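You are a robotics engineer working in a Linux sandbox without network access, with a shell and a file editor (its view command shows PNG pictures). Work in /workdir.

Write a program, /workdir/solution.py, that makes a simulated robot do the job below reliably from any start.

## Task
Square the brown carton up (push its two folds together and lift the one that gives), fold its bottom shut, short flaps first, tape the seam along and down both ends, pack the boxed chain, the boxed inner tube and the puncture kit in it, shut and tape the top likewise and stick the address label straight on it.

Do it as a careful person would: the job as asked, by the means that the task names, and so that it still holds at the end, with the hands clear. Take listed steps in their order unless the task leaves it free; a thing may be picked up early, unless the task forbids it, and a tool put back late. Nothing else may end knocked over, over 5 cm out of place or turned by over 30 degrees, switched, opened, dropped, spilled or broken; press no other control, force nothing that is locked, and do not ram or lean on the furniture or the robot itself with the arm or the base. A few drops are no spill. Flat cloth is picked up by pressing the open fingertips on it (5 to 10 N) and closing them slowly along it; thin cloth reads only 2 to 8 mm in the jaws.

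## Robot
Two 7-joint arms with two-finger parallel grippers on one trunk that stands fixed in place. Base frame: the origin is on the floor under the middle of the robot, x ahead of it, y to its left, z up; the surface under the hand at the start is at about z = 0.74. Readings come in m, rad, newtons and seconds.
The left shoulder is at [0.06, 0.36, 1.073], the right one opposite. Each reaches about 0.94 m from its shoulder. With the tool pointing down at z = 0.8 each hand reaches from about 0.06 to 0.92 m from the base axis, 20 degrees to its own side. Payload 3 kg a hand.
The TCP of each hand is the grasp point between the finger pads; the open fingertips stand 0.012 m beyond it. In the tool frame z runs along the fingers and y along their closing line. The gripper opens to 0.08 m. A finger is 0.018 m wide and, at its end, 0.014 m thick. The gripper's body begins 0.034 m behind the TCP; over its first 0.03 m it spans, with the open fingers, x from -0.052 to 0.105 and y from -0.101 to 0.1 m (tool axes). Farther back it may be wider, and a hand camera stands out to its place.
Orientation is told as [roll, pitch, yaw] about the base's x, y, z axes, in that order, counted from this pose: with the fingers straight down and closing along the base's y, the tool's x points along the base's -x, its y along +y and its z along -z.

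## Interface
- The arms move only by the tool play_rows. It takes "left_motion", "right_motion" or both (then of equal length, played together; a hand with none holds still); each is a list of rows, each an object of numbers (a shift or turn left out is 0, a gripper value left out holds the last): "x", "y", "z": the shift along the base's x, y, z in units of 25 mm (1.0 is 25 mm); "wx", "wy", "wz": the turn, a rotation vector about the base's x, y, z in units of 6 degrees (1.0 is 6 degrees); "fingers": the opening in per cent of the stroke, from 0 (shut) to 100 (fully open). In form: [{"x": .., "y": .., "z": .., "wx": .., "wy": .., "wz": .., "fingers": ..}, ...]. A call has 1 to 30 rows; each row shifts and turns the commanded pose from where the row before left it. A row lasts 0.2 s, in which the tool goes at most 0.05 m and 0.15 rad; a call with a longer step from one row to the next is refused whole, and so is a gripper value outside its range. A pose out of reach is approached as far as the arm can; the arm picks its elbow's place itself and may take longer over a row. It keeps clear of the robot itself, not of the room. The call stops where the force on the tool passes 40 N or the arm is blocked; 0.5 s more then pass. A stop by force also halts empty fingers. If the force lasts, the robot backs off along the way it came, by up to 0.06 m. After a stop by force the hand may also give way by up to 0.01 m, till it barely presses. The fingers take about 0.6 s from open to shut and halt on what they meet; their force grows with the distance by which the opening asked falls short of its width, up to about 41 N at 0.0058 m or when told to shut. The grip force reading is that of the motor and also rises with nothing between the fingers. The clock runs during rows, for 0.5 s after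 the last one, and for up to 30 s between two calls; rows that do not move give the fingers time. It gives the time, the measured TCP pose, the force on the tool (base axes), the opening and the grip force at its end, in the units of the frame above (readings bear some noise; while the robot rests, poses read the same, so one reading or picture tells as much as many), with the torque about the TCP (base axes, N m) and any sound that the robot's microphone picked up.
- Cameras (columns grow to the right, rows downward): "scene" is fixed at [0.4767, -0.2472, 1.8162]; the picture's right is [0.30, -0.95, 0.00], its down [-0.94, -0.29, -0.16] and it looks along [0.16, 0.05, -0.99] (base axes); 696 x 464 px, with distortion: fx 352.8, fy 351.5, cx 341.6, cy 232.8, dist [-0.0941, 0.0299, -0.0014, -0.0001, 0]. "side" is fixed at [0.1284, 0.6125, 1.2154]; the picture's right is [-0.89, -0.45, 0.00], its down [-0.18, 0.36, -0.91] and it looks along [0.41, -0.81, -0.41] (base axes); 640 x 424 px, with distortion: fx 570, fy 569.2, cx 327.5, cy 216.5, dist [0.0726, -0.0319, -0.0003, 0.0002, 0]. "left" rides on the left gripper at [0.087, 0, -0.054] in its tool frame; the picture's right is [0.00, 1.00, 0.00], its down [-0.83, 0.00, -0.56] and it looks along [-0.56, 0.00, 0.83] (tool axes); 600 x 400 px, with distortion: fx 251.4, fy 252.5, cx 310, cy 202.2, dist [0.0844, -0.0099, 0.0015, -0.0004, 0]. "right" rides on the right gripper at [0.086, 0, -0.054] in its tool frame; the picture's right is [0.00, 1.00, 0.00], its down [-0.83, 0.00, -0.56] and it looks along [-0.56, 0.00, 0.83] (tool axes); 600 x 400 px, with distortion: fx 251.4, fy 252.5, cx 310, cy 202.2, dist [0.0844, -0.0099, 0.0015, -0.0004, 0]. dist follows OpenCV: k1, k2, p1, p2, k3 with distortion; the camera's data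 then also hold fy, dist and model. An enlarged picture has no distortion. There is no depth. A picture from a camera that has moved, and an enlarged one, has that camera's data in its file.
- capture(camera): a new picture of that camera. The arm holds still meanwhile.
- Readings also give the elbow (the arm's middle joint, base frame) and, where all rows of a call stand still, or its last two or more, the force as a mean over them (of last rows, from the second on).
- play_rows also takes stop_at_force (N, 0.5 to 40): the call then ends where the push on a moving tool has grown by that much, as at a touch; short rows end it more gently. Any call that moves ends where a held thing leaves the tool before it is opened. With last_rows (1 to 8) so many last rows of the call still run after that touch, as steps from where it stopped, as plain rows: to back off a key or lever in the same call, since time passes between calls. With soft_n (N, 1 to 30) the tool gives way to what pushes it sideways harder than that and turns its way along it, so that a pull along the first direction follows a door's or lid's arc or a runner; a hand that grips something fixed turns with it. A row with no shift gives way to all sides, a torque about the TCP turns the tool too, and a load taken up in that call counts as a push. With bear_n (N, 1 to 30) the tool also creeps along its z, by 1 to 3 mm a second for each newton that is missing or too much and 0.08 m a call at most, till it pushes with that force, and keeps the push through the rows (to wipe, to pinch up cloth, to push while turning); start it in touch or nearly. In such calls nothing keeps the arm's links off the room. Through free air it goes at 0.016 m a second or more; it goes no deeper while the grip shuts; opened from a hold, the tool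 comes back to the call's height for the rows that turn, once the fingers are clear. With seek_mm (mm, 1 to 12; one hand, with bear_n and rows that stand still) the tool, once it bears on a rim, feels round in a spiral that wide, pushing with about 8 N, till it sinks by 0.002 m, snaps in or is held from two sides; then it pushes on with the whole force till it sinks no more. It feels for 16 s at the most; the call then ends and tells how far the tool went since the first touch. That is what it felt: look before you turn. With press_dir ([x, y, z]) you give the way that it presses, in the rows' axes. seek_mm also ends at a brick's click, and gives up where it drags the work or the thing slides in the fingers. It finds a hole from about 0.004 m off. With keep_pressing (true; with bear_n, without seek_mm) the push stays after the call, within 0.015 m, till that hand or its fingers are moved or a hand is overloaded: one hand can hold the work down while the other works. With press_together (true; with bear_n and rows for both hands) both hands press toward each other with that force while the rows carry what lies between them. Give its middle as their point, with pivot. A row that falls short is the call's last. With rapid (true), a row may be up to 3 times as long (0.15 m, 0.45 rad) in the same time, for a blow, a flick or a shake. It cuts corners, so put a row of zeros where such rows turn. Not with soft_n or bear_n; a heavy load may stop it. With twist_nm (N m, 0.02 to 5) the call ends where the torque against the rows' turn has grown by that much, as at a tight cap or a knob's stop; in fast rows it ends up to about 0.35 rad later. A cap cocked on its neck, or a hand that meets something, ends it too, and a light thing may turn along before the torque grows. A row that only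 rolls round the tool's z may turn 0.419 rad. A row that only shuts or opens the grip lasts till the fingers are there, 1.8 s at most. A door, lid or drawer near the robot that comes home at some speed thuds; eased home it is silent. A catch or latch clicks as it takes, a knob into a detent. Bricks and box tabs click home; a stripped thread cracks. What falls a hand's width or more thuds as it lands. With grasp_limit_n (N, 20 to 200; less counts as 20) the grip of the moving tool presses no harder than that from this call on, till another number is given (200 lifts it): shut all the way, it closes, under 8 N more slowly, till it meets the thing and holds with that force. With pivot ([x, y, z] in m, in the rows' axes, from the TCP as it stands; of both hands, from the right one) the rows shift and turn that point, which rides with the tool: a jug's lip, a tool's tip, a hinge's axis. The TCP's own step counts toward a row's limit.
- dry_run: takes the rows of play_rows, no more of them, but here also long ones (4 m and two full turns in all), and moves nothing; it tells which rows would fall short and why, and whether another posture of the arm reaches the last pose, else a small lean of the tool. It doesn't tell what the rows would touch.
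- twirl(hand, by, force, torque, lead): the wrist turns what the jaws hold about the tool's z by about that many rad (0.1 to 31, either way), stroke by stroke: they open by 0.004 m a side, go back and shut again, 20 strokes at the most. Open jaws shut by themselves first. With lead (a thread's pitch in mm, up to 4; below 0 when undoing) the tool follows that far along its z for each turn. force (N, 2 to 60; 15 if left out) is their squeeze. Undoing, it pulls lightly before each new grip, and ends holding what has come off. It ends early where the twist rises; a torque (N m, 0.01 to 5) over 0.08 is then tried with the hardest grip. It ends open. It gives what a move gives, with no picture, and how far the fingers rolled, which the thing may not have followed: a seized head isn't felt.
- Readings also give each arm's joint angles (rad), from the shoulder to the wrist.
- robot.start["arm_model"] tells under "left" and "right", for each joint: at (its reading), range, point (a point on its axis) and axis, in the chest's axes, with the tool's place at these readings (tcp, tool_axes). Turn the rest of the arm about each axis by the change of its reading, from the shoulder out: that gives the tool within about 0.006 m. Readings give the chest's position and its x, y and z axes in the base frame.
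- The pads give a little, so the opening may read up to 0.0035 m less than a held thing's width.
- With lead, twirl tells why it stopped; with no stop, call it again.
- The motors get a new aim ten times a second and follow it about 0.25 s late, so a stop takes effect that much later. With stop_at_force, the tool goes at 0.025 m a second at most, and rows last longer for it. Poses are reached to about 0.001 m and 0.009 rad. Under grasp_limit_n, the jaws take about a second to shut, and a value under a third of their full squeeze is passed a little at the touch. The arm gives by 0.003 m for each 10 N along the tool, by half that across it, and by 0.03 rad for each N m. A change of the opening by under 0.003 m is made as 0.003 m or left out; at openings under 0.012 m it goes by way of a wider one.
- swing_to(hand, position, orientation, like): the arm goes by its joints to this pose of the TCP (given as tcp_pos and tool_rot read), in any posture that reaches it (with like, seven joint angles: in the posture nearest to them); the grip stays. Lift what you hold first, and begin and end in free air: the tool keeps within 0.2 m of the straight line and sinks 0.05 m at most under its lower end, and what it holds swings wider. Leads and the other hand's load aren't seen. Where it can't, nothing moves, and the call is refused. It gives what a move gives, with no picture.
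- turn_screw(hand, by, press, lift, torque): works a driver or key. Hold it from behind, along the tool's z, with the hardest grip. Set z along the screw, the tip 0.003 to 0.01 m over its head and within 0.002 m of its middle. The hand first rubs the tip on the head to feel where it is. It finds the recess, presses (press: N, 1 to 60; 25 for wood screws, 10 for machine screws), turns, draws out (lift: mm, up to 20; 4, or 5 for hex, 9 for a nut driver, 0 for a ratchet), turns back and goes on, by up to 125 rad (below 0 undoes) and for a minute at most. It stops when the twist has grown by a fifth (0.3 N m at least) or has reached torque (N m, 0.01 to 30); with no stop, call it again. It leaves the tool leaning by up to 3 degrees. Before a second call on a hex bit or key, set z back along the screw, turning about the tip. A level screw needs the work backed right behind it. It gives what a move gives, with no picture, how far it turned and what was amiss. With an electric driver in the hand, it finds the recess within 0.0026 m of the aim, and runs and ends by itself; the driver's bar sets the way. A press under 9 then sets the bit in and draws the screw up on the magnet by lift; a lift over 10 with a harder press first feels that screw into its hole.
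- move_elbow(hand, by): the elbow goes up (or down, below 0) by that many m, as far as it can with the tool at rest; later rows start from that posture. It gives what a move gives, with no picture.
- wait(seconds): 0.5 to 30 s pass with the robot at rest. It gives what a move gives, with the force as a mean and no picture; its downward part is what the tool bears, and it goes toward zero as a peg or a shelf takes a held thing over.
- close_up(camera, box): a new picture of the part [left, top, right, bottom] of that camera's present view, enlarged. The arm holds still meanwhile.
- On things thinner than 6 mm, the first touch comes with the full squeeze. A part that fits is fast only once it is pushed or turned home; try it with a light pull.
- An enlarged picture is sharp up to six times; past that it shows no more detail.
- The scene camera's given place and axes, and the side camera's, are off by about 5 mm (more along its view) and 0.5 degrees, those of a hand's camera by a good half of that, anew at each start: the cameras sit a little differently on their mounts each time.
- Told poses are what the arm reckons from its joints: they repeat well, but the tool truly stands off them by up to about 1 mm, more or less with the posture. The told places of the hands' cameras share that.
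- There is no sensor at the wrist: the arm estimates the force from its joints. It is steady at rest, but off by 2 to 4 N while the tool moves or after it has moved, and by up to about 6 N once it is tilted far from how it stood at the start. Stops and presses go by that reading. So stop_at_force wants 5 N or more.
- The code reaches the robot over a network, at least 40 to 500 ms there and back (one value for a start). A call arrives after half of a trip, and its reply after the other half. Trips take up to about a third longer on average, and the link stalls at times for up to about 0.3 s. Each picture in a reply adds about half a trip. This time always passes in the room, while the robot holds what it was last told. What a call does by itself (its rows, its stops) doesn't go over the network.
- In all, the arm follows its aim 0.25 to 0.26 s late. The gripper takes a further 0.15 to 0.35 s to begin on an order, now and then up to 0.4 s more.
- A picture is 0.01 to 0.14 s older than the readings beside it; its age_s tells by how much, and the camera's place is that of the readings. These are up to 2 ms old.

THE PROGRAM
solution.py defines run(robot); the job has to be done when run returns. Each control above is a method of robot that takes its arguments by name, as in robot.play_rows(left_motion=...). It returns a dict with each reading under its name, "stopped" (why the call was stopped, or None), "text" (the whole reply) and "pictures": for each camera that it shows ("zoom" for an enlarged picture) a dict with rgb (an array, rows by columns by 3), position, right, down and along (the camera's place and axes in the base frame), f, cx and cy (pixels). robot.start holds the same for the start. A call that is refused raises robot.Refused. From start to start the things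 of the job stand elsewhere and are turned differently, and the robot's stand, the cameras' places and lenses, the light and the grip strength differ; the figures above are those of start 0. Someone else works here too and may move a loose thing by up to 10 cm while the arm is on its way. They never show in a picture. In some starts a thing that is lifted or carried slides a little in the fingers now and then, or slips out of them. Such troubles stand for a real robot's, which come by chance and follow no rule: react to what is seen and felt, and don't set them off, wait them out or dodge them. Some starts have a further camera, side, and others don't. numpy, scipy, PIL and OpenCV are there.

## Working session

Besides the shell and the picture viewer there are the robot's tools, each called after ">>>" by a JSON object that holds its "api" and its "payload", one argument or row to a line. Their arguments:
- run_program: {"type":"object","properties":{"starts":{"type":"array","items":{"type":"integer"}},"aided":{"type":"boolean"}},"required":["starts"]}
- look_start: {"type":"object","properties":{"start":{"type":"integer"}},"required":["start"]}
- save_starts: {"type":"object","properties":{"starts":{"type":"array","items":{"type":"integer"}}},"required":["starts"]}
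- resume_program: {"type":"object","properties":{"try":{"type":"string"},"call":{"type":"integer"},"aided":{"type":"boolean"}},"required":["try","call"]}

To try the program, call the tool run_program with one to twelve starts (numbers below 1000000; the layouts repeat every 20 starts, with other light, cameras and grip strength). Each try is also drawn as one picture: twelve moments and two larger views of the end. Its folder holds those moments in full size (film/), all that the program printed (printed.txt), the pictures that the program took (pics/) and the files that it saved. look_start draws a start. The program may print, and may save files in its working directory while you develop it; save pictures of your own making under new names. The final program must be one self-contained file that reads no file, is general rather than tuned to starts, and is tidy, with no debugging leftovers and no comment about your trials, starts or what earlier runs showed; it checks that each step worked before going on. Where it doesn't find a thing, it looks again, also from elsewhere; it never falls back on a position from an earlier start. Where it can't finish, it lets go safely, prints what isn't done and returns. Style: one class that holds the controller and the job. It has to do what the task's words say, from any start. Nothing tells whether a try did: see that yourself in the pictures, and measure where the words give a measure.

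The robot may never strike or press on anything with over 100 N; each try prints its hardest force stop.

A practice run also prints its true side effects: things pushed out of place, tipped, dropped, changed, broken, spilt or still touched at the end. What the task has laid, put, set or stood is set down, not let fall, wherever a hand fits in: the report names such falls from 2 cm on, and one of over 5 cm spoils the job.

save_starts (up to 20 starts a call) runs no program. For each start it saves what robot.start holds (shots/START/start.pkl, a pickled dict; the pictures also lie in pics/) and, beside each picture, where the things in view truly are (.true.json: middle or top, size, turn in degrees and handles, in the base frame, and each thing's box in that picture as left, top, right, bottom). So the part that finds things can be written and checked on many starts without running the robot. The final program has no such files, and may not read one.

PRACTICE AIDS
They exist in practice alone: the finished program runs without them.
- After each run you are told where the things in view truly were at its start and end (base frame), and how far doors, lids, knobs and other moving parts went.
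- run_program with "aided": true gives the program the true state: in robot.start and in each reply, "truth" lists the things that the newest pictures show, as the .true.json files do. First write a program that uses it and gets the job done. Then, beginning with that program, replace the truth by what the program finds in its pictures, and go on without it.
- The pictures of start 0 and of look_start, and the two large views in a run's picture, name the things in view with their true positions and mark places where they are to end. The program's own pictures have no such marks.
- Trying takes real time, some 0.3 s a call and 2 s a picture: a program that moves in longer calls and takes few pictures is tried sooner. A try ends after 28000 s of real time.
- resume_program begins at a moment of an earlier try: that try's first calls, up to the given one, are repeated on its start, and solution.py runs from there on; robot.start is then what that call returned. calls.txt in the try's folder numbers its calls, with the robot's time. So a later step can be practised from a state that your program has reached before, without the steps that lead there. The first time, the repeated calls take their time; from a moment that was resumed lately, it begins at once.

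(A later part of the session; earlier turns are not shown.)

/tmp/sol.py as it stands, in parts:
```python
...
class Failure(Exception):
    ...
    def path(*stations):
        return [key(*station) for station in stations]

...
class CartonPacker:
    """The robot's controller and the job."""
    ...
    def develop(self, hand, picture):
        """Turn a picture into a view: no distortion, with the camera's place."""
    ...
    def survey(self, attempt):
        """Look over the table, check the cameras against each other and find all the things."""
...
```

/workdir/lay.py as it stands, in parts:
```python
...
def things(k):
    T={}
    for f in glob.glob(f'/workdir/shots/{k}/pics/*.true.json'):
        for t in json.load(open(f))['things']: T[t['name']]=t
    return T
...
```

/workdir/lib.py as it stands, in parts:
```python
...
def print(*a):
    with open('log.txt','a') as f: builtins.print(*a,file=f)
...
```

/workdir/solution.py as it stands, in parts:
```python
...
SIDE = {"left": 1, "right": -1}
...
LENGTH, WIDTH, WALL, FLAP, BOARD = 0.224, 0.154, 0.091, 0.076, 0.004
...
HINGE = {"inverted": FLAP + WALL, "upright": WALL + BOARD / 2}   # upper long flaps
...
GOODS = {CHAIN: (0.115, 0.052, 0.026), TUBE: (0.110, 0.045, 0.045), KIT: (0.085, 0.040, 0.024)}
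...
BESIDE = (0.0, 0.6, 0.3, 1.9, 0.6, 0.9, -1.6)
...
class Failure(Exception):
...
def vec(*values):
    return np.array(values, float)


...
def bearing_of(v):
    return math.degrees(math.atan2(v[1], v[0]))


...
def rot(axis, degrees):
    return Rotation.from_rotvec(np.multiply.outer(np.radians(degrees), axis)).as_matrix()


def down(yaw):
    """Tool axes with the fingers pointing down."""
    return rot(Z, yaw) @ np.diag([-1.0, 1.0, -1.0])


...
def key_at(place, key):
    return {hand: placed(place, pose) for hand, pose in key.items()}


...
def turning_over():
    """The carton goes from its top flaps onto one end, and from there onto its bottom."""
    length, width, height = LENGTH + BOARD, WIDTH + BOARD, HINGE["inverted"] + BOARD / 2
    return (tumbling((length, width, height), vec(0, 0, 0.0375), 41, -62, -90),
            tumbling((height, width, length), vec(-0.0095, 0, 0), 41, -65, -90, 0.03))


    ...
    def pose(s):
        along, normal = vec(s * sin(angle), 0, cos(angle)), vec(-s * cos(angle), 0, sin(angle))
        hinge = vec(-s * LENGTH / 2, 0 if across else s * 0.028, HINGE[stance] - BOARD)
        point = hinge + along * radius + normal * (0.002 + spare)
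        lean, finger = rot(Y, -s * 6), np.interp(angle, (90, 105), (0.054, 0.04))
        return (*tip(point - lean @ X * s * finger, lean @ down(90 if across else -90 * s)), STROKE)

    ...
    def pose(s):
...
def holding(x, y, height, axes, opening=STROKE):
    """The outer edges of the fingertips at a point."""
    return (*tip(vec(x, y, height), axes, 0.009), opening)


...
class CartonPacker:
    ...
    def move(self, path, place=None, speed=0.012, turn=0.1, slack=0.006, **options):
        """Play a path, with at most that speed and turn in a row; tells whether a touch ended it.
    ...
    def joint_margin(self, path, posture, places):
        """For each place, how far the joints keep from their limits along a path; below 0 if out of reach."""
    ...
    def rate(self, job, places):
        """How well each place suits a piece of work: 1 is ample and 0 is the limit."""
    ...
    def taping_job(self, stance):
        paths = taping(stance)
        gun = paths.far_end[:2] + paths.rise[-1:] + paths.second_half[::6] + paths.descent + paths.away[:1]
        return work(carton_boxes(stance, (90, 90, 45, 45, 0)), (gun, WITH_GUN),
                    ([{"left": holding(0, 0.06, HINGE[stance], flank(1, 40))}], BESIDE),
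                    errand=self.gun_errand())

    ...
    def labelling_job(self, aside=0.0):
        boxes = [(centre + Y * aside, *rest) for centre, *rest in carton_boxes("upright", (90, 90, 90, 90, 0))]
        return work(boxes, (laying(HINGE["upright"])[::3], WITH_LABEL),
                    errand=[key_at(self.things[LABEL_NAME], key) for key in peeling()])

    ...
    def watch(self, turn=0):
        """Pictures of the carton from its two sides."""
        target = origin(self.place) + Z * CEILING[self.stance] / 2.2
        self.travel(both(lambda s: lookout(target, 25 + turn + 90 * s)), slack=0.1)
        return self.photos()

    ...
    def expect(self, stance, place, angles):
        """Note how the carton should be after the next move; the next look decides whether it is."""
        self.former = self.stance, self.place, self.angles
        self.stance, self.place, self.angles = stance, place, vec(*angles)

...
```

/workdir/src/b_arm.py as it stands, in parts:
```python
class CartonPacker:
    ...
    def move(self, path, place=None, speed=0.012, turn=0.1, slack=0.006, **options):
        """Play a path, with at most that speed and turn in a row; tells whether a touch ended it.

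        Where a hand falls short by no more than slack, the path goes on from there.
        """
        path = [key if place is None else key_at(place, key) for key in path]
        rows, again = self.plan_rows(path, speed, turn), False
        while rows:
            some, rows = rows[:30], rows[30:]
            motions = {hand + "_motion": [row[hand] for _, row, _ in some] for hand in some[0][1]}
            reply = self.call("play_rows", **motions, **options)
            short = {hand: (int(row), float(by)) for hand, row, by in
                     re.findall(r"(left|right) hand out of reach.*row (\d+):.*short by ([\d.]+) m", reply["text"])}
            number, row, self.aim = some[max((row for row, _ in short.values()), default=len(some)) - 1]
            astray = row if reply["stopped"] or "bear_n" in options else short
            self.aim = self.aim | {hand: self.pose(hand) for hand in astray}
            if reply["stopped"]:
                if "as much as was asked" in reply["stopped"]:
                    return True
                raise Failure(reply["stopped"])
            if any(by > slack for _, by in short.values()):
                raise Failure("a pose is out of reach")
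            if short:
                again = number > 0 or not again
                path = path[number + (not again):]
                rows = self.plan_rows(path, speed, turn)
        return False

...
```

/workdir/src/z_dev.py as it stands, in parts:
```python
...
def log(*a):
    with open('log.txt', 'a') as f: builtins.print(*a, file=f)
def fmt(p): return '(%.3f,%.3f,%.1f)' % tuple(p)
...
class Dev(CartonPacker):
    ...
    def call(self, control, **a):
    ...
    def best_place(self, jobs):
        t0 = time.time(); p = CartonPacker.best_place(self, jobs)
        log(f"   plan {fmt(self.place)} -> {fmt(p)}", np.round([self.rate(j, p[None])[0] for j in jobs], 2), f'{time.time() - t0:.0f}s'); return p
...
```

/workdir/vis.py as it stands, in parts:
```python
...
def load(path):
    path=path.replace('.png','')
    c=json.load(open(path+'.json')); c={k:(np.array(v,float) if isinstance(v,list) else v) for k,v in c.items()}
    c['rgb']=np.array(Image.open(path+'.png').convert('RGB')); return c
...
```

View /workdir/v/a.png

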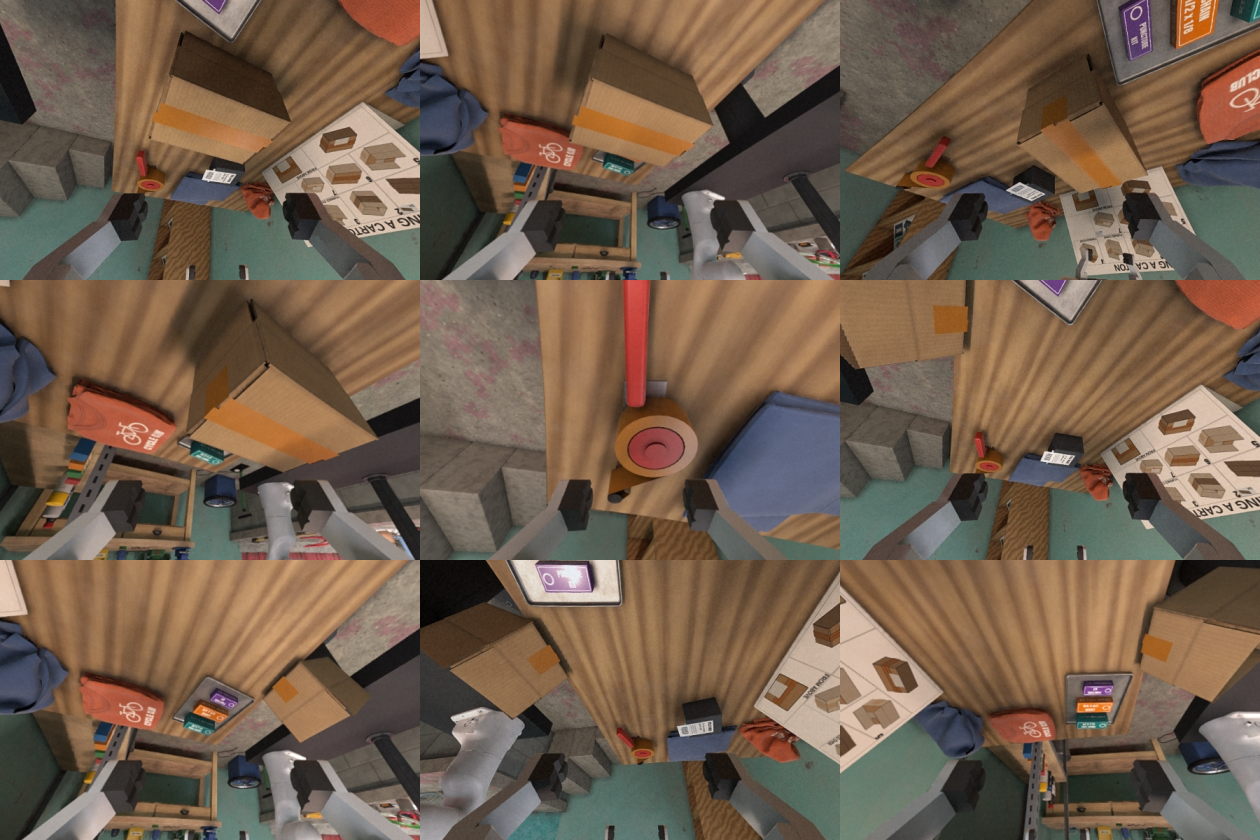

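View /workdir/runs/086_start315/film.png

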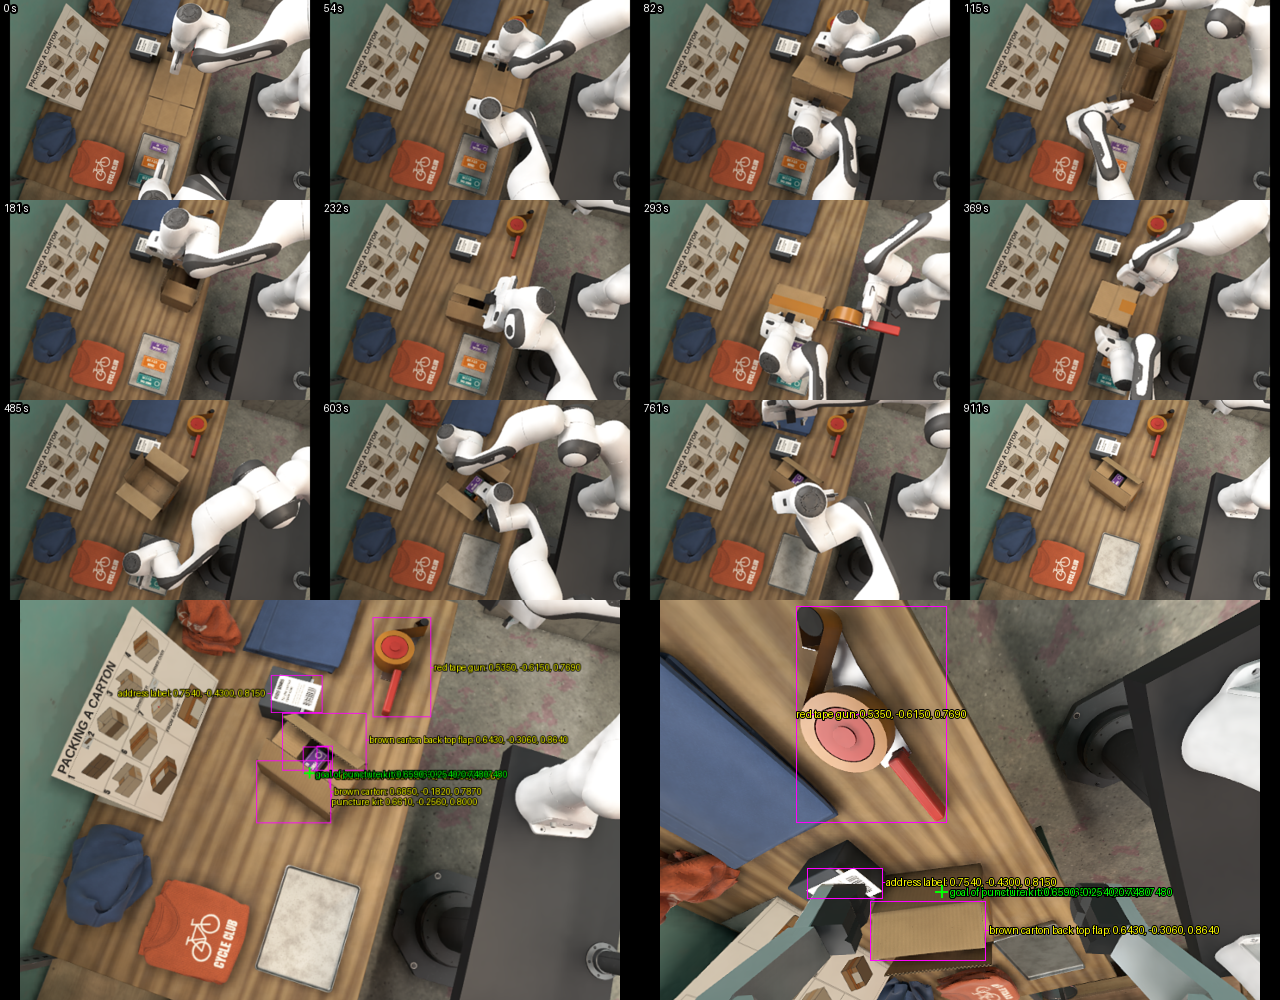

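```bash
cd /workdir; tail -95 runs/086_start315/calls.txt | sed 's/play_rows/p/; s/capture/c/; s/ s / /' | tr '\n' ';'; ls runs/086_start315/pics | grep png | tail -32 | tr '\n' ' '; ls runs/086_start315/; cat peek.py; cat src/z_dev.py
```

```text
287 706.3 p;288 706.4 c;289 706.6 c;290 709.4 p;291 710.4 p;292 710.5 c;293 710.8 c;294 714.3 p;295 715.3 p;296 719.3 p;297 720.3 p;298 720.5 c;299 738.4 p;300 739.2 p;301 740.0 p;302 741.3 p;303 742.3 p;304 743.1 p;305 747.8 p;306 749.6 p;307 754.0 p;308 755.7 p;309 755.8 c;310 756.0 c;311 761.3 p;312 762.4 p;313 762.5 c;314 762.7 c;315 765.5 p;316 766.5 p;317 766.6 c;318 766.8 c;319 770.5 p;320 771.5 p;321 775.5 p;322 776.5 p;323 776.7 c;324 793.4 p;325 794.4 p;326 795.2 p;327 796.5 p;328 797.4 p;329 798.3 p;330 803.1 p;331 804.9 p;332 809.2 p;333 811.0 p;334 811.1 c;335 811.3 c;336 816.5 p;337 817.5 p;338 817.6 c;339 817.8 c;340 821.2 p;341 822.2 p;342 822.4 c;343 822.6 c;344 826.1 p;345 827.1 p;346 831.2 p;347 832.3 p;348 832.4 c;349 847.5 p;350 848.6 p;351 849.7 p;352 851.0 p;353 851.9 p;354 852.8 p;355 856.9 p;356 857.9 p;357 861.6 p;358 862.7 p;359 862.8 c;360 863.0 c;361 869.1 p;362 870.2 p;363 870.3 c;364 870.5 c;365 873.9 p;366 874.9 p;367 875.0 c;368 875.2 c;369 878.9 p;370 879.9 p;371 884.0 p;372 885.1 p;373 885.2 c;374 899.5 p;375 900.3 p;376 901.1 p;377 902.4 p;378 903.2 p;379 904.1 p;380 908.7 p;381 910.5 p;293_left.png 294_right.png 307_left.png 308_right.png 322_left.png 323_right.png 326_left.png 327_right.png 330_left.png 331_right.png 337_right.png 348_left.png 349_right.png 353_left.png 354_right.png 357_left.png 358_right.png 363_right.png 375_left.png 376_right.png 379_left.png 380_right.png 383_left.png 384_right.png 389_right.png 401_left.png 402_right.png 405_left.png 406_right.png 409_left.png 410_right.png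 415_right.png calls.txt
film
film.png
pics
printed.txt
solution.py
import numpy as np
def run(robot):
    s=robot.start
    print({k:v for k,v in s.items() if k.startswith('right_') or k in('stopped','time','left_force','left_tcp_pos')})
    print([l for l in s.get('text','').splitlines() if 'heard' in l or 'stop' in l or 'short' in l])
    seen={}
    for cam in ('side','scene','left'):
        try: r=robot.capture(camera=cam)
        except Exception as e: print(cam,e); continue
        for t in r.get('truth') or []: seen[t['name']]=t
    for n,t in seen.items():
        if n in ('brown carton','red tape gun','brown carton back wall') or 'bottom' in n: print(n,{k:t[k] for k in ('centre','yaw','tilt','now','handles') if k in t})


# ---- development wrapper
import pickle, time, base64, traceback, builtins
def log(*a):
    with open('log.txt', 'a') as f: builtins.print(*a, file=f)
def fmt(p): return '(%.3f,%.3f,%.1f)' % tuple(p)
TN = {GUN: 'red tape gun', LABEL_NAME: 'address label', TRAY_NAME: 'order tray', FLAT: 'brown carton'}
class Step:
    def __init__(s, f, g): s.f, s.g = f, g
    def __call__(s, a): return s.f(a)
    def __eq__(s, o): return s.g == o
class Dev(CartonPacker):
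    stepno = 0; cuts = 0; former = None
    def call(self, control, **a):
        try: r = CartonPacker.call(self, control, **a)
        except self.robot.Refused as e: log('   REFUSED', control, str(e)[:200]); raise
        self.n += 1
        if control == 'capture' and self.lastc != 'capture': self.fresh = {}
        self.lastc = control
        for t in r.get('truth') or []:
            self.fresh[t['name']] = t
            if 'now' not in t and 'centre' in t and 'shirt' not in t['name'] and 'shorts' not in t['name'] and not (t['name'] == 'address label' and self.stepno == 17):
                old = self.truth.get(t['name'])
                if old and np.linalg.norm(vec(*old['centre']) - t['centre']) > .012 and t['name'] not in ['brown carton'] + [TN.get(l[0], l[0]) for l in self.load.values()]:
                    log(f"   ~moved {t['name']} {old['centre']} y{old.get('yaw')} -> {t['centre']} y{t.get('yaw')} t{t.get('tilt')} call {self.n}")
            self.truth[t['name']] = t
        if r.get('stopped'): 'as much as was asked' in r['stopped'] and sys._getframe(2).f_code.co_name in ('put_down', 'square_up') or log(f"   stop call {self.n} {sys._getframe(2).f_code.co_name}: {r['stopped'][:130]}")
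        for line in r.get('text', '').splitlines():
            if ('short by' in line and 'row 1:' not in line) or ('heard' in line and line.replace('heard:', '').replace('rip', '').replace('snap', '').strip(' ,')): log(f'   text {self.n} {sys._getframe(2).f_code.co_name}:', re.sub(r'hand out of reach.*\((row)', r'\1', line)[-110:])
        if control == 'swing_to': log(f"   swing {self.n} {a['hand']} -> {np.round(r[a['hand'] + '_joint angles'], 1)}")
        self.holds = {h: v for h, v in getattr(self, 'holds', {}).items() if h in self.load}
        for h, (name, _) in self.load.items():
            t = [t for t in r.get('truth') or [] if t['name'] == TN.get(name, name)]
            if t and sys._getframe(1).f_code.co_name != 'grip':
                p, ax = self.pose(h); rel = np.r_[(vec(*t[0]['centre']) - p) @ ax * 1000, self.gap(h) * 1000]
                if h in self.holds and np.linalg.norm(rel - self.holds[h]) > (4 if name != GUN else 25): log(f'   SLIDE {self.n} {name} {np.round(self.holds[h], 1)} -> {np.round(rel, 1)} yaw {t[0]["yaw"]} tilt {t[0]["tilt"]}'); self.holds[h] = rel
                self.holds.setdefault(h, rel)
        T = {t['name']: t for t in r.get('truth') or []}; g = T.get('red tape gun'); c = T.get('brown carton')
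        if g and c and self.stepno in (5, 15) and 'right_motion' in a and 'right' in self.load and g['tilt'] > 60 and self.stance in HINGE:
            hd = wrap(c['yaw'], self.place[2], 180); n = rot(Z, hd) @ Y; m = vec(*c['centre']); m = m + n * .077 * np.sign((origin(self.place) - m) @ n); pl = vec(*m[:2], hd)
            cc, hh = (seen_from(pl, (vec(*q), EYE))[0] for q in (g['centre'], g['handles'][0])); tcp = seen_from(pl, self.pose('right'))
            d = tcp[1] @ -X; tw = np.degrees(np.arcsin(np.clip((self.gap('right') - .022) / .0215, 0, 1))) * np.sign((vec(*g['centre']) - self.pose('right')[0]) @ self.pose('right')[1][:, 1] - .0172)
            pit = np.degrees(np.arctan2(-d[0], -d[2])) - tw; ro = cc + rot(Y, pit) @ np.column_stack([-Z, X, -Y]) @ vec(*GUN_ROLLER[:2], 0) - Z * (HINGE[self.stance] + .002)
            log(f"   gun {self.n} {np.round(ro * 1000).astype(int)[::2]} p{pit:.0f} tw{tw:.0f} F{np.round(self.force('right') @ rot(Z, hd))[::2]} L{self.force('left')[2]:.0f}", ''.join(l[7:] for l in r['text'].splitlines() if 'heard' in l))
        hs = [h for h in SIDE if h + '_motion' in a or a.get('hand') == h]
        with open('trace.txt', 'a') as f:
            builtins.print(self.n, f"t{r.get('time', 0):.0f}/{time.time() - self.t0:.0f}", control, sys._getframe(2).f_code.co_name, sys._getframe(3).f_code.co_name, *[f"{h[0]} p{np.round(r[h + '_tcp_pos'], 3)} F{r[h + '_force']} g{r[h + '_finger_gap']} q{np.round(r[h + '_joint angles'], 2)}" for h in hs],
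                           ' '.join(sorted(f"{t['name'][13]}{t['name'].split()[3][0].upper()}{t['now']:.0f}" for t in r.get('truth') or [] if 'now' in t)), [(t['name'][-4:], t['centre'], t['yaw'], t['tilt']) for t in r.get('truth') or [] if t['name'] in ['brown carton'] + [TN.get(l[0], l[0]) for l in self.load.values()]], file=f)
        return r
    def true_carton(self):
        T = self.fresh
        if 'brown carton' not in T: return None
        c = T['brown carton']; f = vec(*c['centre']); spin = 90 * (self.stance in ('lying',))
        hd = self.place[2] if self.stance == 'on end' else wrap(c['yaw'] + spin, self.place[2], 180)
        if 'brown carton back wall' in T: m = (f + T['brown carton back wall']['centre']) / 2
        elif self.stance == 'lying': return None
        else:
            n = rot(Z, hd) @ Y; m = f + n * .077 * np.sign((origin(self.place) - f) @ n)
        if self.stance == 'on end':
            if 'brown carton back wall' in T:
                d = f - T['brown carton back wall']['centre']; hd = wrap(np.degrees(np.arctan2(d[1], d[0])) + 90, hd, 180)
            m = m + rot(Z, hd) @ X * .037
        place = vec(*m[:2], hd); ang = np.full(5, np.nan)
        if self.stance in HINGE:
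            for t in T.values():
                if 'flap' in t['name'] and 'pivot' in t and t['pivot'][2] > TABLE + HINGE[self.stance] - .03:
                    p = seen_from(place, (vec(*t['pivot']), EYE))[0]
                    ang[int(p[0] > 0) if abs(p[0]) > .07 else 2 + int(p[1] > 0)] = t['now']
        for t in T.values():
            if t['name'].endswith('left wall') or t['name'].endswith('right wall'): ang[4] = t['now'] - 90
        return place, ang
    def match_carton(self, views, stance, guess, angles, free, reach):
        t0 = time.time(); p, a, q = CartonPacker.match_carton(self, views, stance, guess, angles, free, reach)
        if self.former and angles is self.former[2]: log(f'      former {stance} {fmt(p)} q{q:.2f}'); return p, a, q
        tr = self.true_carton()
        pickle.dump(([SimpleNamespace(**{k: ({} if k == 'edges' else x) for k, x in vars(v).items()}) for v in views], stance, guess, angles, free, tr, self.things, self.clutter), open(f'view_{self.n:03d}.pkl', 'wb'))
        s = f"   see[{self.n}] {stance} r{reach} {fmt(p)} {np.round(a).astype(int)} q{q:.2f} dguess {np.round((p - guess) * (1000, 1000, 1)).astype(int)}"
        if tr:
            e = p - tr[0]; s += f" | err {np.round(e * (1000, 1000, 1), 1)} true {np.round(tr[1])}"
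            bad = np.linalg.norm(e[:2]) > .005 or abs(e[2]) > 2.5 or q <= CARTON_FIT or np.nanmax(np.r_[0, abs(a - tr[1])[[i for i in free if i < 4]]]) > 7
            if bad: s += ' BAD'
            if bad and OVERRIDE: p, q = tr[0], .5; a = np.where(np.isnan(tr[1]) | (np.arange(5) == 4), angles, tr[1])
        log(s, f'{time.time() - t0:.0f}s'); return p, a, q
    quality = 0
    def fit(self, *a, **k):
        r = CartonPacker.fit(self, *a, **k); self.quality = max(self.quality, r[1]); return r
    def recognise(self, name, views, hint):
        self.quality = 0; p = CartonPacker.recognise(self, name, views, hint); t = (self.fresh if len(views) < 5 else self.truth).get(TN.get(name, name))
        s = f"   rec[{self.n}] {name} {None if p is None else fmt(p)} q{self.quality:.2f}"
        if t and p is not None:
            tp = shifted(vec(*t['centre'][:2], t['yaw'] + 90 * (name in (FLAT, LABEL_NAME, TRAY_NAME))), 0, -.075 * (name == FLAT)); s += f" err {np.round(np.r_[(p - tp)[:2] * 1000, wrap(p[2] - tp[2], 0, 180)], 1)}"
        if len(views) < 5: pickle.dump(([SimpleNamespace(**{k: ({} if k == 'edges' else x) for k, x in vars(v).items()}) for v in views], name, hint, t, self.things, self.clutter), open(f'rec_{self.n:03d}.pkl', 'wb'))
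        if len(views) < 5 or p is None: log(s)
        return p
    def measure_sag(self, o):
        h = CartonPacker.measure_sag(self, o); log('   sag', round(h, 1), 'true', self.truth.get('red tape gun', {}).get('tilt'), 'grip', self.now['right_gripper_force']); return h
    def stays(self, name, place, hands):
        ok = CartonPacker.stays(self, name, place, hands); ok or log('   NOT staying', name); return ok
    def roller_lag(self):
        l = CartonPacker.roller_lag(self); log('   lag', np.round(l * 1000, 1), self.now['right_force']); return l
    def tape_contrast(self, views):
        pickle.dump(([SimpleNamespace(**{k: ({} if k == 'edges' else x) for k, x in vars(v).items()}) for v in views], self.stance, self.place), open(f'ends_{self.n:03d}.pkl', 'wb')); c = CartonPacker.tape_contrast(self, views); log('   tape', c.min() > .15, f'seam {c[:20].min():.2f}', np.round(c[20:], 2)); return c
    def find_label(self):
        l = CartonPacker.find_label(self); t = self.fresh.get('address label', {}); log('   label', None if l is None else (np.round(seen_from(self.place, (origin(l), EYE))[0][:2] * 1000), round(wrap(l[2] - self.place[2], 0, 180), 1)), t.get('centre'), t.get('yaw'), t.get('tilt')); return l
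    def is_packed(self, name):
        ok = CartonPacker.is_packed(self, name); t = self.fresh.get(name); log('   packed', ok, t and (np.round(seen_from(self.place, (vec(*t['centre']), EYE))[0] * 1000), round(wrap(t['yaw'] - self.place[2], 90, 180)), t['tilt'])); return ok
    def best_place(self, jobs):
        t0 = time.time(); p = CartonPacker.best_place(self, jobs)
        log(f"   plan {fmt(self.place)} -> {fmt(p)}", np.round([self.rate(j, p[None])[0] for j in jobs], 2), f'{time.time() - t0:.0f}s'); return p
    def make_room(self, *jobs):
        w = CartonPacker.make_room(self, *jobs); log(f"   room {self.rate(jobs[0], self.place[None])[0]:.2f} {w or ''}"); return w
    def save(self, number):
        pickle.dump({k: v for k, v in vars(self).items() if k not in ('robot', 'now')} | {'first': number, 'now': {k: v for k, v in self.now.items() if k not in ('pictures', 'truth', 'text', 'arm_model')}}, open(f'state_{number:02d}.pkl', 'wb'))
    def let_go(self):
        log('   FAIL', str(sys.exc_info()[1])[:90], [f.name + ':' + str(f.lineno) for f in traceback.extract_tb(sys.exc_info()[2])][1:])
        if STOP_ON_FAIL:
            try: self.call('capture', camera='side')
            except Exception: self.call('capture', camera='scene')
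            raise SystemExit
        CartonPacker.let_go(self)
    def steps(self):
        def wrapped(i, what, step):
            def f(attempt):
                self.stepno = i
                if not attempt: self.save(i)
                log(f"[{i}] {what} call {self.n} t{self.now['time']:.0f} real {time.time() - self.t0:.0f}" + ' retry' * attempt); return step(attempt)
            return Step(f, step)
        return [(w, wrapped(i, w, s)) for i, (w, s) in enumerate(CartonPacker.steps(self))][self.first:LAST + 1]
import sys
def run(robot):
    if STATE:
        d = Dev.__new__(Dev); vars(d).update(pickle.loads(base64.b64decode(STATE))); d.robot = robot; d.now.update(robot.start)
    else:
        d = Dev(robot); d.n = 0; d.first = 0; d.fresh = {}; d.lastc = ''; d.truth = {t['name']: t for t in robot.start.get('truth') or []}
    d.t0 = time.time()
    try: experiment(d) if 'experiment' in globals() else d.run()
    except SystemExit: pass
    except Exception: log(traceback.format_exc())
    log(f"END call {d.n} t{d.now['time']:.0f} real {time.time() - d.t0:.0f}")
```

```bash
cd /workdir && ls *.py | tr '\n' ' '; ls shots | tr '\n' ' '; cat build.py; sed -n 133,228p src/a_paths.py; cat runs/086_start315/pics/003_left.json
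```

```text
build.py cal.py e1.py e2.py e_new.py e_old.py ends.py exp.py exp_gun.py exp_lab.py exp_sq.py exp_t2.py exp_tape.py fin.py ikmap.py kin.py lagstat.py lay.py lb_eval.py lib.py m.py mem.py mont.py off.py peek.py pk2.py pk3.py pk_data.py pk_eval.py plan_test.py pt2.py pv.py sag2.py sag3.py sagdata.py slow.py solution.py sub.py t.py t_in.py t_sag.py tilt.py tq.py ve.py vis.py vstat.py vt.py vt1.py vv.py vw.py 0 1 10 11 12 13 14 15 16 17 18 19 2 3 4 5 6 7 8 9 """build.py final | dev [run step] [last=N] [ov=0] [stop=0]"""
import sys,base64,pickle,glob
src=''.join(open(f'/workdir/src/{n}.py').read() for n in('a_head','a_paths','b_arm','c_see','d_plan','e_job'))
a=[x for x in sys.argv[2:] if '=' not in x]; kw=dict(x.split('=') for x in sys.argv[2:] if '=' in x)
if sys.argv[1]=='dev':
    st=b''
    if a:
        d=glob.glob(f'/workdir/runs/{a[0]}*')[0]; st=open(f'{d}/state_{int(a[1]):02d}.pkl','rb').read(); print('resume',d.split('/')[-1],'call',pickle.loads(st)['n'])
    src+=f"STATE={base64.b64encode(st)!r}\nLAST={kw.get('last',99)}\nOVERRIDE={kw.get('ov',1)}\nSTOP_ON_FAIL={kw.get('stop',1)}\n"+open('/workdir/src/z_dev.py').read()
    if 'exp' in kw: src+=open(kw['exp']).read()
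compile(src,'s','exec'); open('/workdir/solution.py','w').write(src); print(len(src.splitlines()),'lines')
def gun_hold(sag):
    """The tool's axes in the frame of a gun that has turned so far in the jaws."""
    return down(0) @ rot(Y, -sag)


def taping(stance, sag=0.0, twist=17.0, slide=0.0):
    """The gun's paths: up the far end, over its edge, along the seam, round and down the near end, the cut, away.

    At last it comes forward again, where the wrist can level it without turning over.
    sag and slide tell how far the gun has turned in the jaws and slid out of them.
    A station is the roller's place, the gun's pitch and how far the hand rolls on beyond that:
    the handle then wedges between the jaws, which is what presses the roller on an end wall.
    On the upright carton the tails stop half way down, where those of the bottom begin.
    """
    def key(x, z, pitch, roll=0.0):
        roller, axes = vec(x, 0, HINGE[stance] + BOARD / 2 + z), rot(Y, pitch) @ np.column_stack([-Z, X, -Y])
        grip = roller + axes @ (GUN_GRIP - GUN_ROLLER - X * slide)
        return {"right": (grip, rot(Y, roll) @ axes @ gun_hold(sag), None)}

    def path(*stations):
        return [key(*station) for station in stations]

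    wall, back = (LENGTH + BOARD) / 2 + 0.012, -0.7 * twist
    start, end = (-0.054, -0.054) if stance == "inverted" else (-0.042, -0.041)
    return SimpleNamespace(
        far_end=path((wall + 0.022, 0.04, 0), (wall + 0.016, start, 0), (wall - 0.004, start, 0)),
        rise=path((wall, start, 0, twist), (wall, -0.004, 0, twist)),
        corner=path((wall, -0.006, 0), (wall, 0, 0), (0.124, 0.009, 0), (0.119, 0.0145, 0), (0.112, 0.0145, 0)),
        landing=path((0.112, 0.0145, 0), (0.106, 0.0145, 0), (0.104, 0.008, 0)),
        first_half=path((0.104, 0.008, 0), (0, 0.008, 0)),
        second_half=path(*((-0.108 * part, 0.008 - 0.0025 * part, -58 * part) for part in np.linspace(0, 1, 13))),
        rounding=path((-0.111, 0.015, -59), (-0.127, 0.014, -62), (-0.136, 0.004, -66), (-0.136, -0.007, -66)),
        descent=path((0.003 - wall, -0.011, -66), (0.001 - wall, 0.0012 * back - 0.011, -66, back),
                     (0.001 - wall, end, -66, back)),
        cut=path(*((-wall - gap, end, pitch, back)
                   for gap, pitch in ((0, -54), (0.001, -42), (0.003, -36), (0.005, -30), (0.007, -24)))),
        away=path((-0.18, end, -30, back), (-0.18, 0.04, -25)),
        forward=path((0.06, 0.06, 0)))


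def lowering(name, hand):
    """Where a hand lets go of a thing in the carton: the chain at the near end, the others stacked in the middle."""
    x, floor, roll = {CHAIN: (-0.035, 0.008, 28), TUBE: (0.001, 0.005, 0), KIT: (0.001, 0.05, 0)}[name]
    _, width, height = GOODS[name]
    z = floor + (height - 0.002) * cos(roll) + width / 2 * sin(roll)
    return {hand: (vec(x, 0, z), rot(Y, roll) @ down(-90 * SIDE[hand]) @ rot(Y, 15), None)}


def grasping(name, hand, yaw, floor=TRAY_FLOOR):
    """The open jaws round the top of a thing that is to be packed."""
    _, width, height = GOODS[name]
    return {hand: (Z * (floor + height - 0.002), down(yaw) @ rot(Y, 15), min(width + 0.018, 0.062))}


def pinching_ends(opening):
    """The jaws of both hands round the short flaps of the upright carton."""
    return both(lambda s: (vec(-s * LENGTH / 2, s * 0.038, 0.152), flank(s, 14), opening))


def label_hand(point, pitch, opening=None):
    """The right hand with its jaws one above the other, pointing along +x and down."""
    return {"right": (point, rot(Y, -pitch) @ down(90), opening)}


def peeling(height=LABEL_HEIGHT):
    """The way of the jaws round the label's free end, which the lower pad then lifts along its arc."""
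    edge = vec(-LABEL[0] / 2, 0, height)
    return [label_hand(edge + vec(x, 0, z), 45, opening) for x, z, opening in
            ((-0.0177, 0.0297, 0.04), (0.0035, 0.0085, 0.04), (0.009, 0.006, 0.026), (0.009, 0.016, 0.026),
             (0.0125, 0.0255, 0.026))]


def laying(top):
    """The label's far end touches first; then the hand sinks and lays the rest down."""
    far = vec(0.05, -0.036, top)
    return [label_hand(far + vec(-back, 0, up), pitch) for back, up, pitch in
            ((0.088, 0.12, 35), (0.086, 0.07, 35), (0.094, 0.05, 45), (0.102, 0.022, 55))]


def work(boxes, *parts, errand=None, overhang=0.03):
    """What a piece of work asks of the carton's place.

    parts are (path, rough posture); an errand is a path in the base frame that must pass the carton.
    """
    hands = [box for path, _ in parts for key in path for p, axes, opening in key.values()
             for box in hand_boxes((p, axes), STROKE if opening is None else opening)]
    points = outline(hands + boxes, 0.012, 0)[0]
    points = points[np.argsort(points[:, 2])]
    points = points[np.unique(np.round(points[:, :2] / 0.012), axis=0, return_index=True)[1]]
    visitors = [box for key in errand or () for p, axes, _ in key.values() for box in hand_boxes((p, axes), STROKE)]
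    wrists = [[key[hand][0] - 0.25 * key[hand][1][:, 2] for hand in SIDE]
              for path, _ in parts for key in path if len(key) > 1]
    return SimpleNamespace(parts=parts, wrists=np.reshape(wrists, (-1, 2, 3)), low=points[points[:, 2] < 0.1],
                           carton=outline(boxes, 0.015)[0], visitors=visitors, overhang=overhang)


{"position": [0.6006, 0.1601, 1.1495], "right": [0.0034, 1.0, -0.0012], "down": [1.0, -0.0034, 0.004], "along": [0.004, -0.0012, -1.0], "f": 251.4, "cx": 310.0, "cy": 202.2, "fy": 252.5, "dist": [0.0844, -0.0099, 0.0015, -0.0004, 0], "model": "radial", "age_s": 0.05}
```

>>> {"api": "save_starts", "payload": {
  "starts": [313,315]
}}

```text
shots/313: start.pkl, pics/000_scene.true.json, pics/000_right.true.json, pics/000_left.true.json, pics/000_side.true.json
shots/315: start.pkl, pics/000_scene.true.json, pics/000_right.true.json, pics/000_left.true.json, pics/000_side.true.json
```

```bash
cd /workdir && cat > off315.py <<'E'
import sys,pickle,json,glob,time,numpy as np
open('/tmp/sol.py','w').write(''.join(open(f'/workdir/src/{n}.py').read() for n in('a_head','a_paths','b_arm','c_see','d_plan','e_job')))
sys.path.insert(0,'/tmp')
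from sol import *
from PIL import Image
def pic(f):
    j=json.load(open(f[:-3]+'json')); j['rgb']=np.array(Image.open(f).convert('RGB')); return j
def surveyed(run,start):
    R=SimpleNamespace(start=pickle.load(open(f'/workdir/shots/{start}/start.pkl','rb')),Refused=KeyError)
    c=CartonPacker(R); F=[f for f in sorted(glob.glob(f'/workdir/runs/{run}_start{start}/pics/*.png')) if '/000_' not in f]
    c.look_round=lambda aside=0:[c.develop(f.split('_')[-1][:-4],pic(f)) for f in F[:8]]
    c.survey(0); del c.look_round; return c,F
if __name__=='__main__':
    for s in (315,313):
        c,F=surveyed('086',s); print(s,c.edge,c.place,c.things,c.chest[0]); 
        pickle.dump({k:v for k,v in vars(c).items() if k not in('robot','now')},open(f'/tmp/st{s}.pkl','wb'))
E
time python3 off315.py; sed -n 1,40p src/c_see.py
```

```text
315 0.39400000000000024 [ 0.5587     -0.229       0.18314084] {'puncture kit': array([0.5548, 0.038 , 0.    ]), 'boxed inner tube': array([0.5547, 0.198 , 0.    ]), 'boxed chain': array([0.55475, 0.118  , 0.     ]), 'tray': array([0.55615   , 0.1198    , 0.24909287]), 'tape gun': array([  0.5341    ,  -0.6097    , -90.24830725]), 'label': array([ 0.7533, -0.43  ,  0.    ])} [-2.0000e-04  1.0000e-04  1.0729e+00]
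313 0.39400000000000024 [ 0.565     -0.2213     0.8110523] {'puncture kit': array([ 0.52657301,  0.04306226, -8.11875363]), 'boxed inner tube': array([ 0.5508087 ,  0.2013064 , -8.74616241]), 'boxed chain': array([ 0.53869085,  0.12218433, -8.43245802]), 'tray': array([ 0.54209085,  0.12468433, -8.68155089]), 'tape gun': array([  0.53754862,  -0.60132785, -76.34114155]), 'label': array([ 0.773404  , -0.42967633,  9.3479073 ])} [-1.0000e-04 -1.0000e-04  1.0729e+00]
    # ------------------------------------------------------------------ pictures

    def develop(self, hand, picture):
        """Turn a picture into a view: no distortion, with the camera's place."""
        rgb = np.ascontiguousarray(picture["rgb"], np.uint8)
        lens = np.array([[picture["f"], 0, picture["cx"]],
                         [0, picture.get("fy", picture["f"]), picture["cy"]], [0, 0, 1.0]])
        valid = np.ones(rgb.shape[:2], np.uint8)
        if picture.get("dist") is not None:
            maps = cv2.initUndistortRectifyMap(lens, vec(*picture["dist"]), None, lens, rgb.shape[1::-1], cv2.CV_32F)
            rgb, valid = cv2.remap(rgb, *maps, cv2.INTER_CUBIC), cv2.remap(valid, *maps, cv2.INTER_NEAREST)
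        view = SimpleNamespace(
            hand=hand, rgb=rgb, lens=lens, eye=vec(*picture["position"]), edges={},
            axes=np.column_stack([picture[k] for k in ("right", "down", "along")]),
            valid=cv2.erode(valid, np.ones((11, 11)), borderValue=0),
            robot=[box for h in SIDE for box in hand_boxes(self.pose(h), self.gap(h))])
        self.remount(view, self.mount[hand])
        return view

    @staticmethod
    def remount(view, error):
        view.eye = view.eye + view.axes @ error[:3]
        view.axes = view.axes @ Rotation.from_rotvec(error[3:]).as_matrix()

    @staticmethod
    def project(view, points):
        pixels = (points - view.eye) @ (view.axes @ view.lens.T)
        return (pixels[..., :2] / np.maximum(pixels[..., 2:], 1e-3)).astype(np.float32)

    def sample(self, view, points):
        """The colours at a grid of points, and which of those are in plain sight."""
        pixels = self.project(view, points)
        if not hasattr(view, "clear"):
            view.clear = view.valid.copy()
            for box in view.robot:
                corners = outline([box], 0.02, 0)[0]
                corners = corners[(corners - view.eye) @ view.axes[:, 2] > 0.03]
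                if len(corners):
                    cv2.fillConvexPoly(view.clear, cv2.convexHull(self.project(view, corners).astype(np.int32)), 0)
            view.clear = cv2.erode(view.clear, np.ones((9, 9)))
real	0m57.729s
user	0m59.676s
sys	0m1.275s
```

```bash
cd /workdir && cat > exp_turn.py <<'E'

def tell(d, what):
    T = {t['name']: t for t in d.now.get('truth') or []}
    log(what, 't', d.now['time'], 'F', d.now['left_force'], d.now['right_force'], [l for l in d.now['text'].splitlines() if 'heard' in l],
        [(n[6:], t['centre'], t.get('yaw'), t.get('tilt'), t.get('now')) for n, t in T.items() if n in ('brown carton', 'brown carton back wall', 'brown carton left wall', 'brown carton right wall')])
def experiment(d):
    d.aim = {h: d.pose(h) for h in SIDE}
    approach, squeeze, turn, land, release = turning_over()[0]
    L, R = d.pose('left')[0], d.pose('right')[0]; k = approach[-1]
    hd = bearing_of(L - R) - 90; m = (L + R) / 2 - rot(Z, hd) @ ((k['left'][0] + k['right'][0]) / 2)
    d.place = place = vec(*m[:2], hd); d.stance = 'inverted'; d.angles = vec(90, 90, 90, 90, 0); log('place', fmt(place), 'z', m[2], np.linalg.norm(L - R), np.linalg.norm(k['left'][0] - k['right'][0]))
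    tell(d, 'start')
    d.squeeze(squeeze); tell(d, 'squeezed')
    d.expect('on end', place, (90, 90, 90, 90, 0))
    d.move(turn, place, 0.015, 0.08); tell(d, 'turned')
    d.move(land, place, 0.004); tell(d, 'landed')
    d.move(release, place, 0.008); tell(d, 'released')
    d.watch(); tell(d, 'watched')
    d.call('capture', camera='side'); tell(d, 'side')
E
cat > bx.py <<'E'
import sys,base64,pickle
src=''.join(open(f'/workdir/src/{n}.py').read() for n in('a_head','a_paths','b_arm','c_see','d_plan','e_job'))
st=pickle.load(open(sys.argv[1],'rb')); st.update(n=int(sys.argv[2]),first=0,fresh={},lastc='',truth={},now={})
src+=f"STATE={base64.b64encode(pickle.dumps(st))!r}\nLAST=99\nOVERRIDE=0\nSTOP_ON_FAIL={sys.argv[4] if len(sys.argv)>4 else 1}\n"+open('/workdir/src/z_dev.py').read()+open(sys.argv[3]).read()
compile(src,'s','exec'); open('/workdir/solution.py','w').write(src)
E
python3 bx.py /tmp/st313.pkl 145 exp_turn.py
cat > o2.py <<'E'
from off315 import *
c=CartonPacker.__new__(CartonPacker); vars(c).update(pickle.load(open('/tmp/st315.pkl','rb')))
for n in GOODS: del c.things[n]
c.stance='upright'; P=vec(0.659,-0.254,-20); top=HINGE['upright']+BOARD/2
job=c.taping_job('upright'); print('rate',c.rate(job,P[None]),[c.joint_margin(*p,P[None]) for p in job.parts], flush=True)
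for h in (0.13,0.08,0.03,-0.005):
    k={"left": holding(-0.06,0,top+h,rot(Y,-30)@down(0),None)}; print(h,key_at(P,k)['left'][0],c.joint_margin([k],BESIDE,P[None]), flush=True)
t=time.time(); g=c.best_place((job,c.labelling_job())); print(g,c.rate(job,g[None]),c.rate(c.labelling_job(),g[None]),time.time()-t)
E
python3 o2.py
```

```text
rate [0.13869933] [array([0.18608902]), array([0.22318259])]
0.13 [ 0.60430447 -0.23409245  0.9798923 ] [0.87727033]
0.08 [ 0.60430447 -0.23409245  0.9298923 ] [0.83100424]
0.03 [ 0.60430447 -0.23409245  0.8798923 ] [0.71773556]
-0.005 [ 0.60430447 -0.23409245  0.8448923 ] [0.63763636]
[ 0.65  -0.148 -4.   ] [1.] [1.] 13.249693870544434
```

>>> {"api": "resume_program", "payload": {
  "try": "086_start313",
  "call": 145,
  "aided": true
}}

```text
start 313: the program ran to its end; ended at 375 s after 9 calls; force stops 0; side effects: none; picture: runs/088_start313/film.png
truly, at the start (base frame, m): brown carton middle [0.564, -0.147, 0.742], turned -89.0 degrees; boxed chain middle [0.539, 0.123, 0.757], turned -9.0 degrees; brown carton inside top [0.524, -0.148, 0.818], turned -89.0 degrees; boxed inner tube middle [0.551, 0.202, 0.766], turned -9.0 degrees; puncture kit middle [0.527, 0.044, 0.756], turned -9.0 degrees; address label middle [0.774, -0.429, 0.815], turned -81.0 degrees; brown carton back wall middle [0.567, -0.297, 0.751], turned to 178.0 degrees (shut 90.0, open 0.0); brown carton back top flap middle [0.65, -0.295, 0.751], turned to 0.0 degrees (shut 90.0, open 0.0); brown carton right wall middle [0.567, -0.332, 0.744], turned to 2.0 degrees (shut 90.0, open 0.0); brown carton right top flap middle [0.647, -0.33, 0.744], turned to -0.0 degrees (shut 90.0, open 0.0); order tray middle [0.539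, 0.123, 0.747], turned -99.0 degrees; brown carton back bottom flap middle [0.483, -0.298, 0.751], turned to 0.0 degrees (shut 90.0, open 0.0); brown carton right bottom flap middle [0.487, -0.333, 0.744], turned to -0.0 degrees (shut 90.0, open 0.0); label feeder middle [0.8, -0.425, 0.777], turned -81.0 degrees; folded orange t-shirt middle [0.81, 0.207, 0.771], turned -89.0 degrees; brown carton front top flap middle [0.647, -0.145, 0.742], turned to 0.0 degrees (shut 90.0, open 0.0)
truly, at the end (base frame, m): brown carton middle [0.594, -0.039, 0.853], turned -93.0 degrees; boxed chain middle [0.539, 0.123, 0.757], turned -9.0 degrees; brown carton inside top [0.55, -0.114, 0.857], turned -93.0 degrees; boxed inner tube middle [0.551, 0.202, 0.766], turned -9.0 degrees; puncture kit middle [0.527, 0.044, 0.756], turned -9.0 degrees; address label middle [0.774, -0.429, 0.815], turned -81.0 degrees; brown carton left wall middle [0.59, -0.111, 0.965], turned to 87.4 degrees (shut 90.0, open 0.0); brown carton left top flap middle [0.67, -0.115, 0.965], turned to 0.0 degrees (shut 90.0, open 0.0); brown carton left bottom flap middle [0.548, -0.109, 0.927], turned to 90.0 degrees (shut 90.0, open 0.0); brown carton back top flap middle [0.67, -0.197, 0.854], turned to 1.0 degrees (shut 90.0, open 0.0); brown carton front bottom flap middle [0.546, -0.075, 0.855], turned to 90.3 degrees (shut 90.0, open 0.0); brown carton back wall middle [0.586, -0.193, 0.854], turned to 92.6 degrees (shut 90.0, open 0.0); brown carton front top flap middle [0.677, -0.044, 0.853], turned to 0.7 degrees (shut 90.0, open 0.0); brown carton back bottom flap middle [0.542, -0.153, 0.852], turned to 90.2 degrees (shut 90.0, open 0.0); brown carton right bottom flap middle [0.548, -0.119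, 0.78], turned to 90.0 degrees (shut 90.0, open 0.0); order tray middle [0.539, 0.123, 0.747], turned -99.0 degrees
truly, parts that move: brown carton back wall turns from 90 (shut) to 0 (open) degrees: 178 at the start, 45 to 178 on the way, 92.6 at the end; brown carton back top flap turns from 90 (shut) to 0 (open) degrees: 0 at the start, 0 to 1 on the way, 1 at the end; brown carton right wall turns from 90 (shut) to 0 (open) degrees: 2 at the start, 2 to 135 on the way, 87.4 at the end; brown carton right top flap turns from 90 (shut) to 0 (open) degrees: -0 at the start, -0 to -0 on the way, 0 at the end; brown carton back bottom flap turns from 90 (shut) to 0 (open) degrees: 0 at the start, -1.9 to 90.4 on the way, 90.2 at the end; brown carton right bottom flap turns from 90 (shut) to 0 (open) degrees: -0 at the start, -0 to 151.1 on the way, 90 at the end; brown carton front top flap turns from 90 (shut) to 0 (open) degrees: 0 at the start, 0 to 1 on the way, 0.7 at the end; brown carton left wall turns from 90 (shut) to 0 (open) degrees: 2 at the start, 2 to 135 on the way, 87.4 at the end
```

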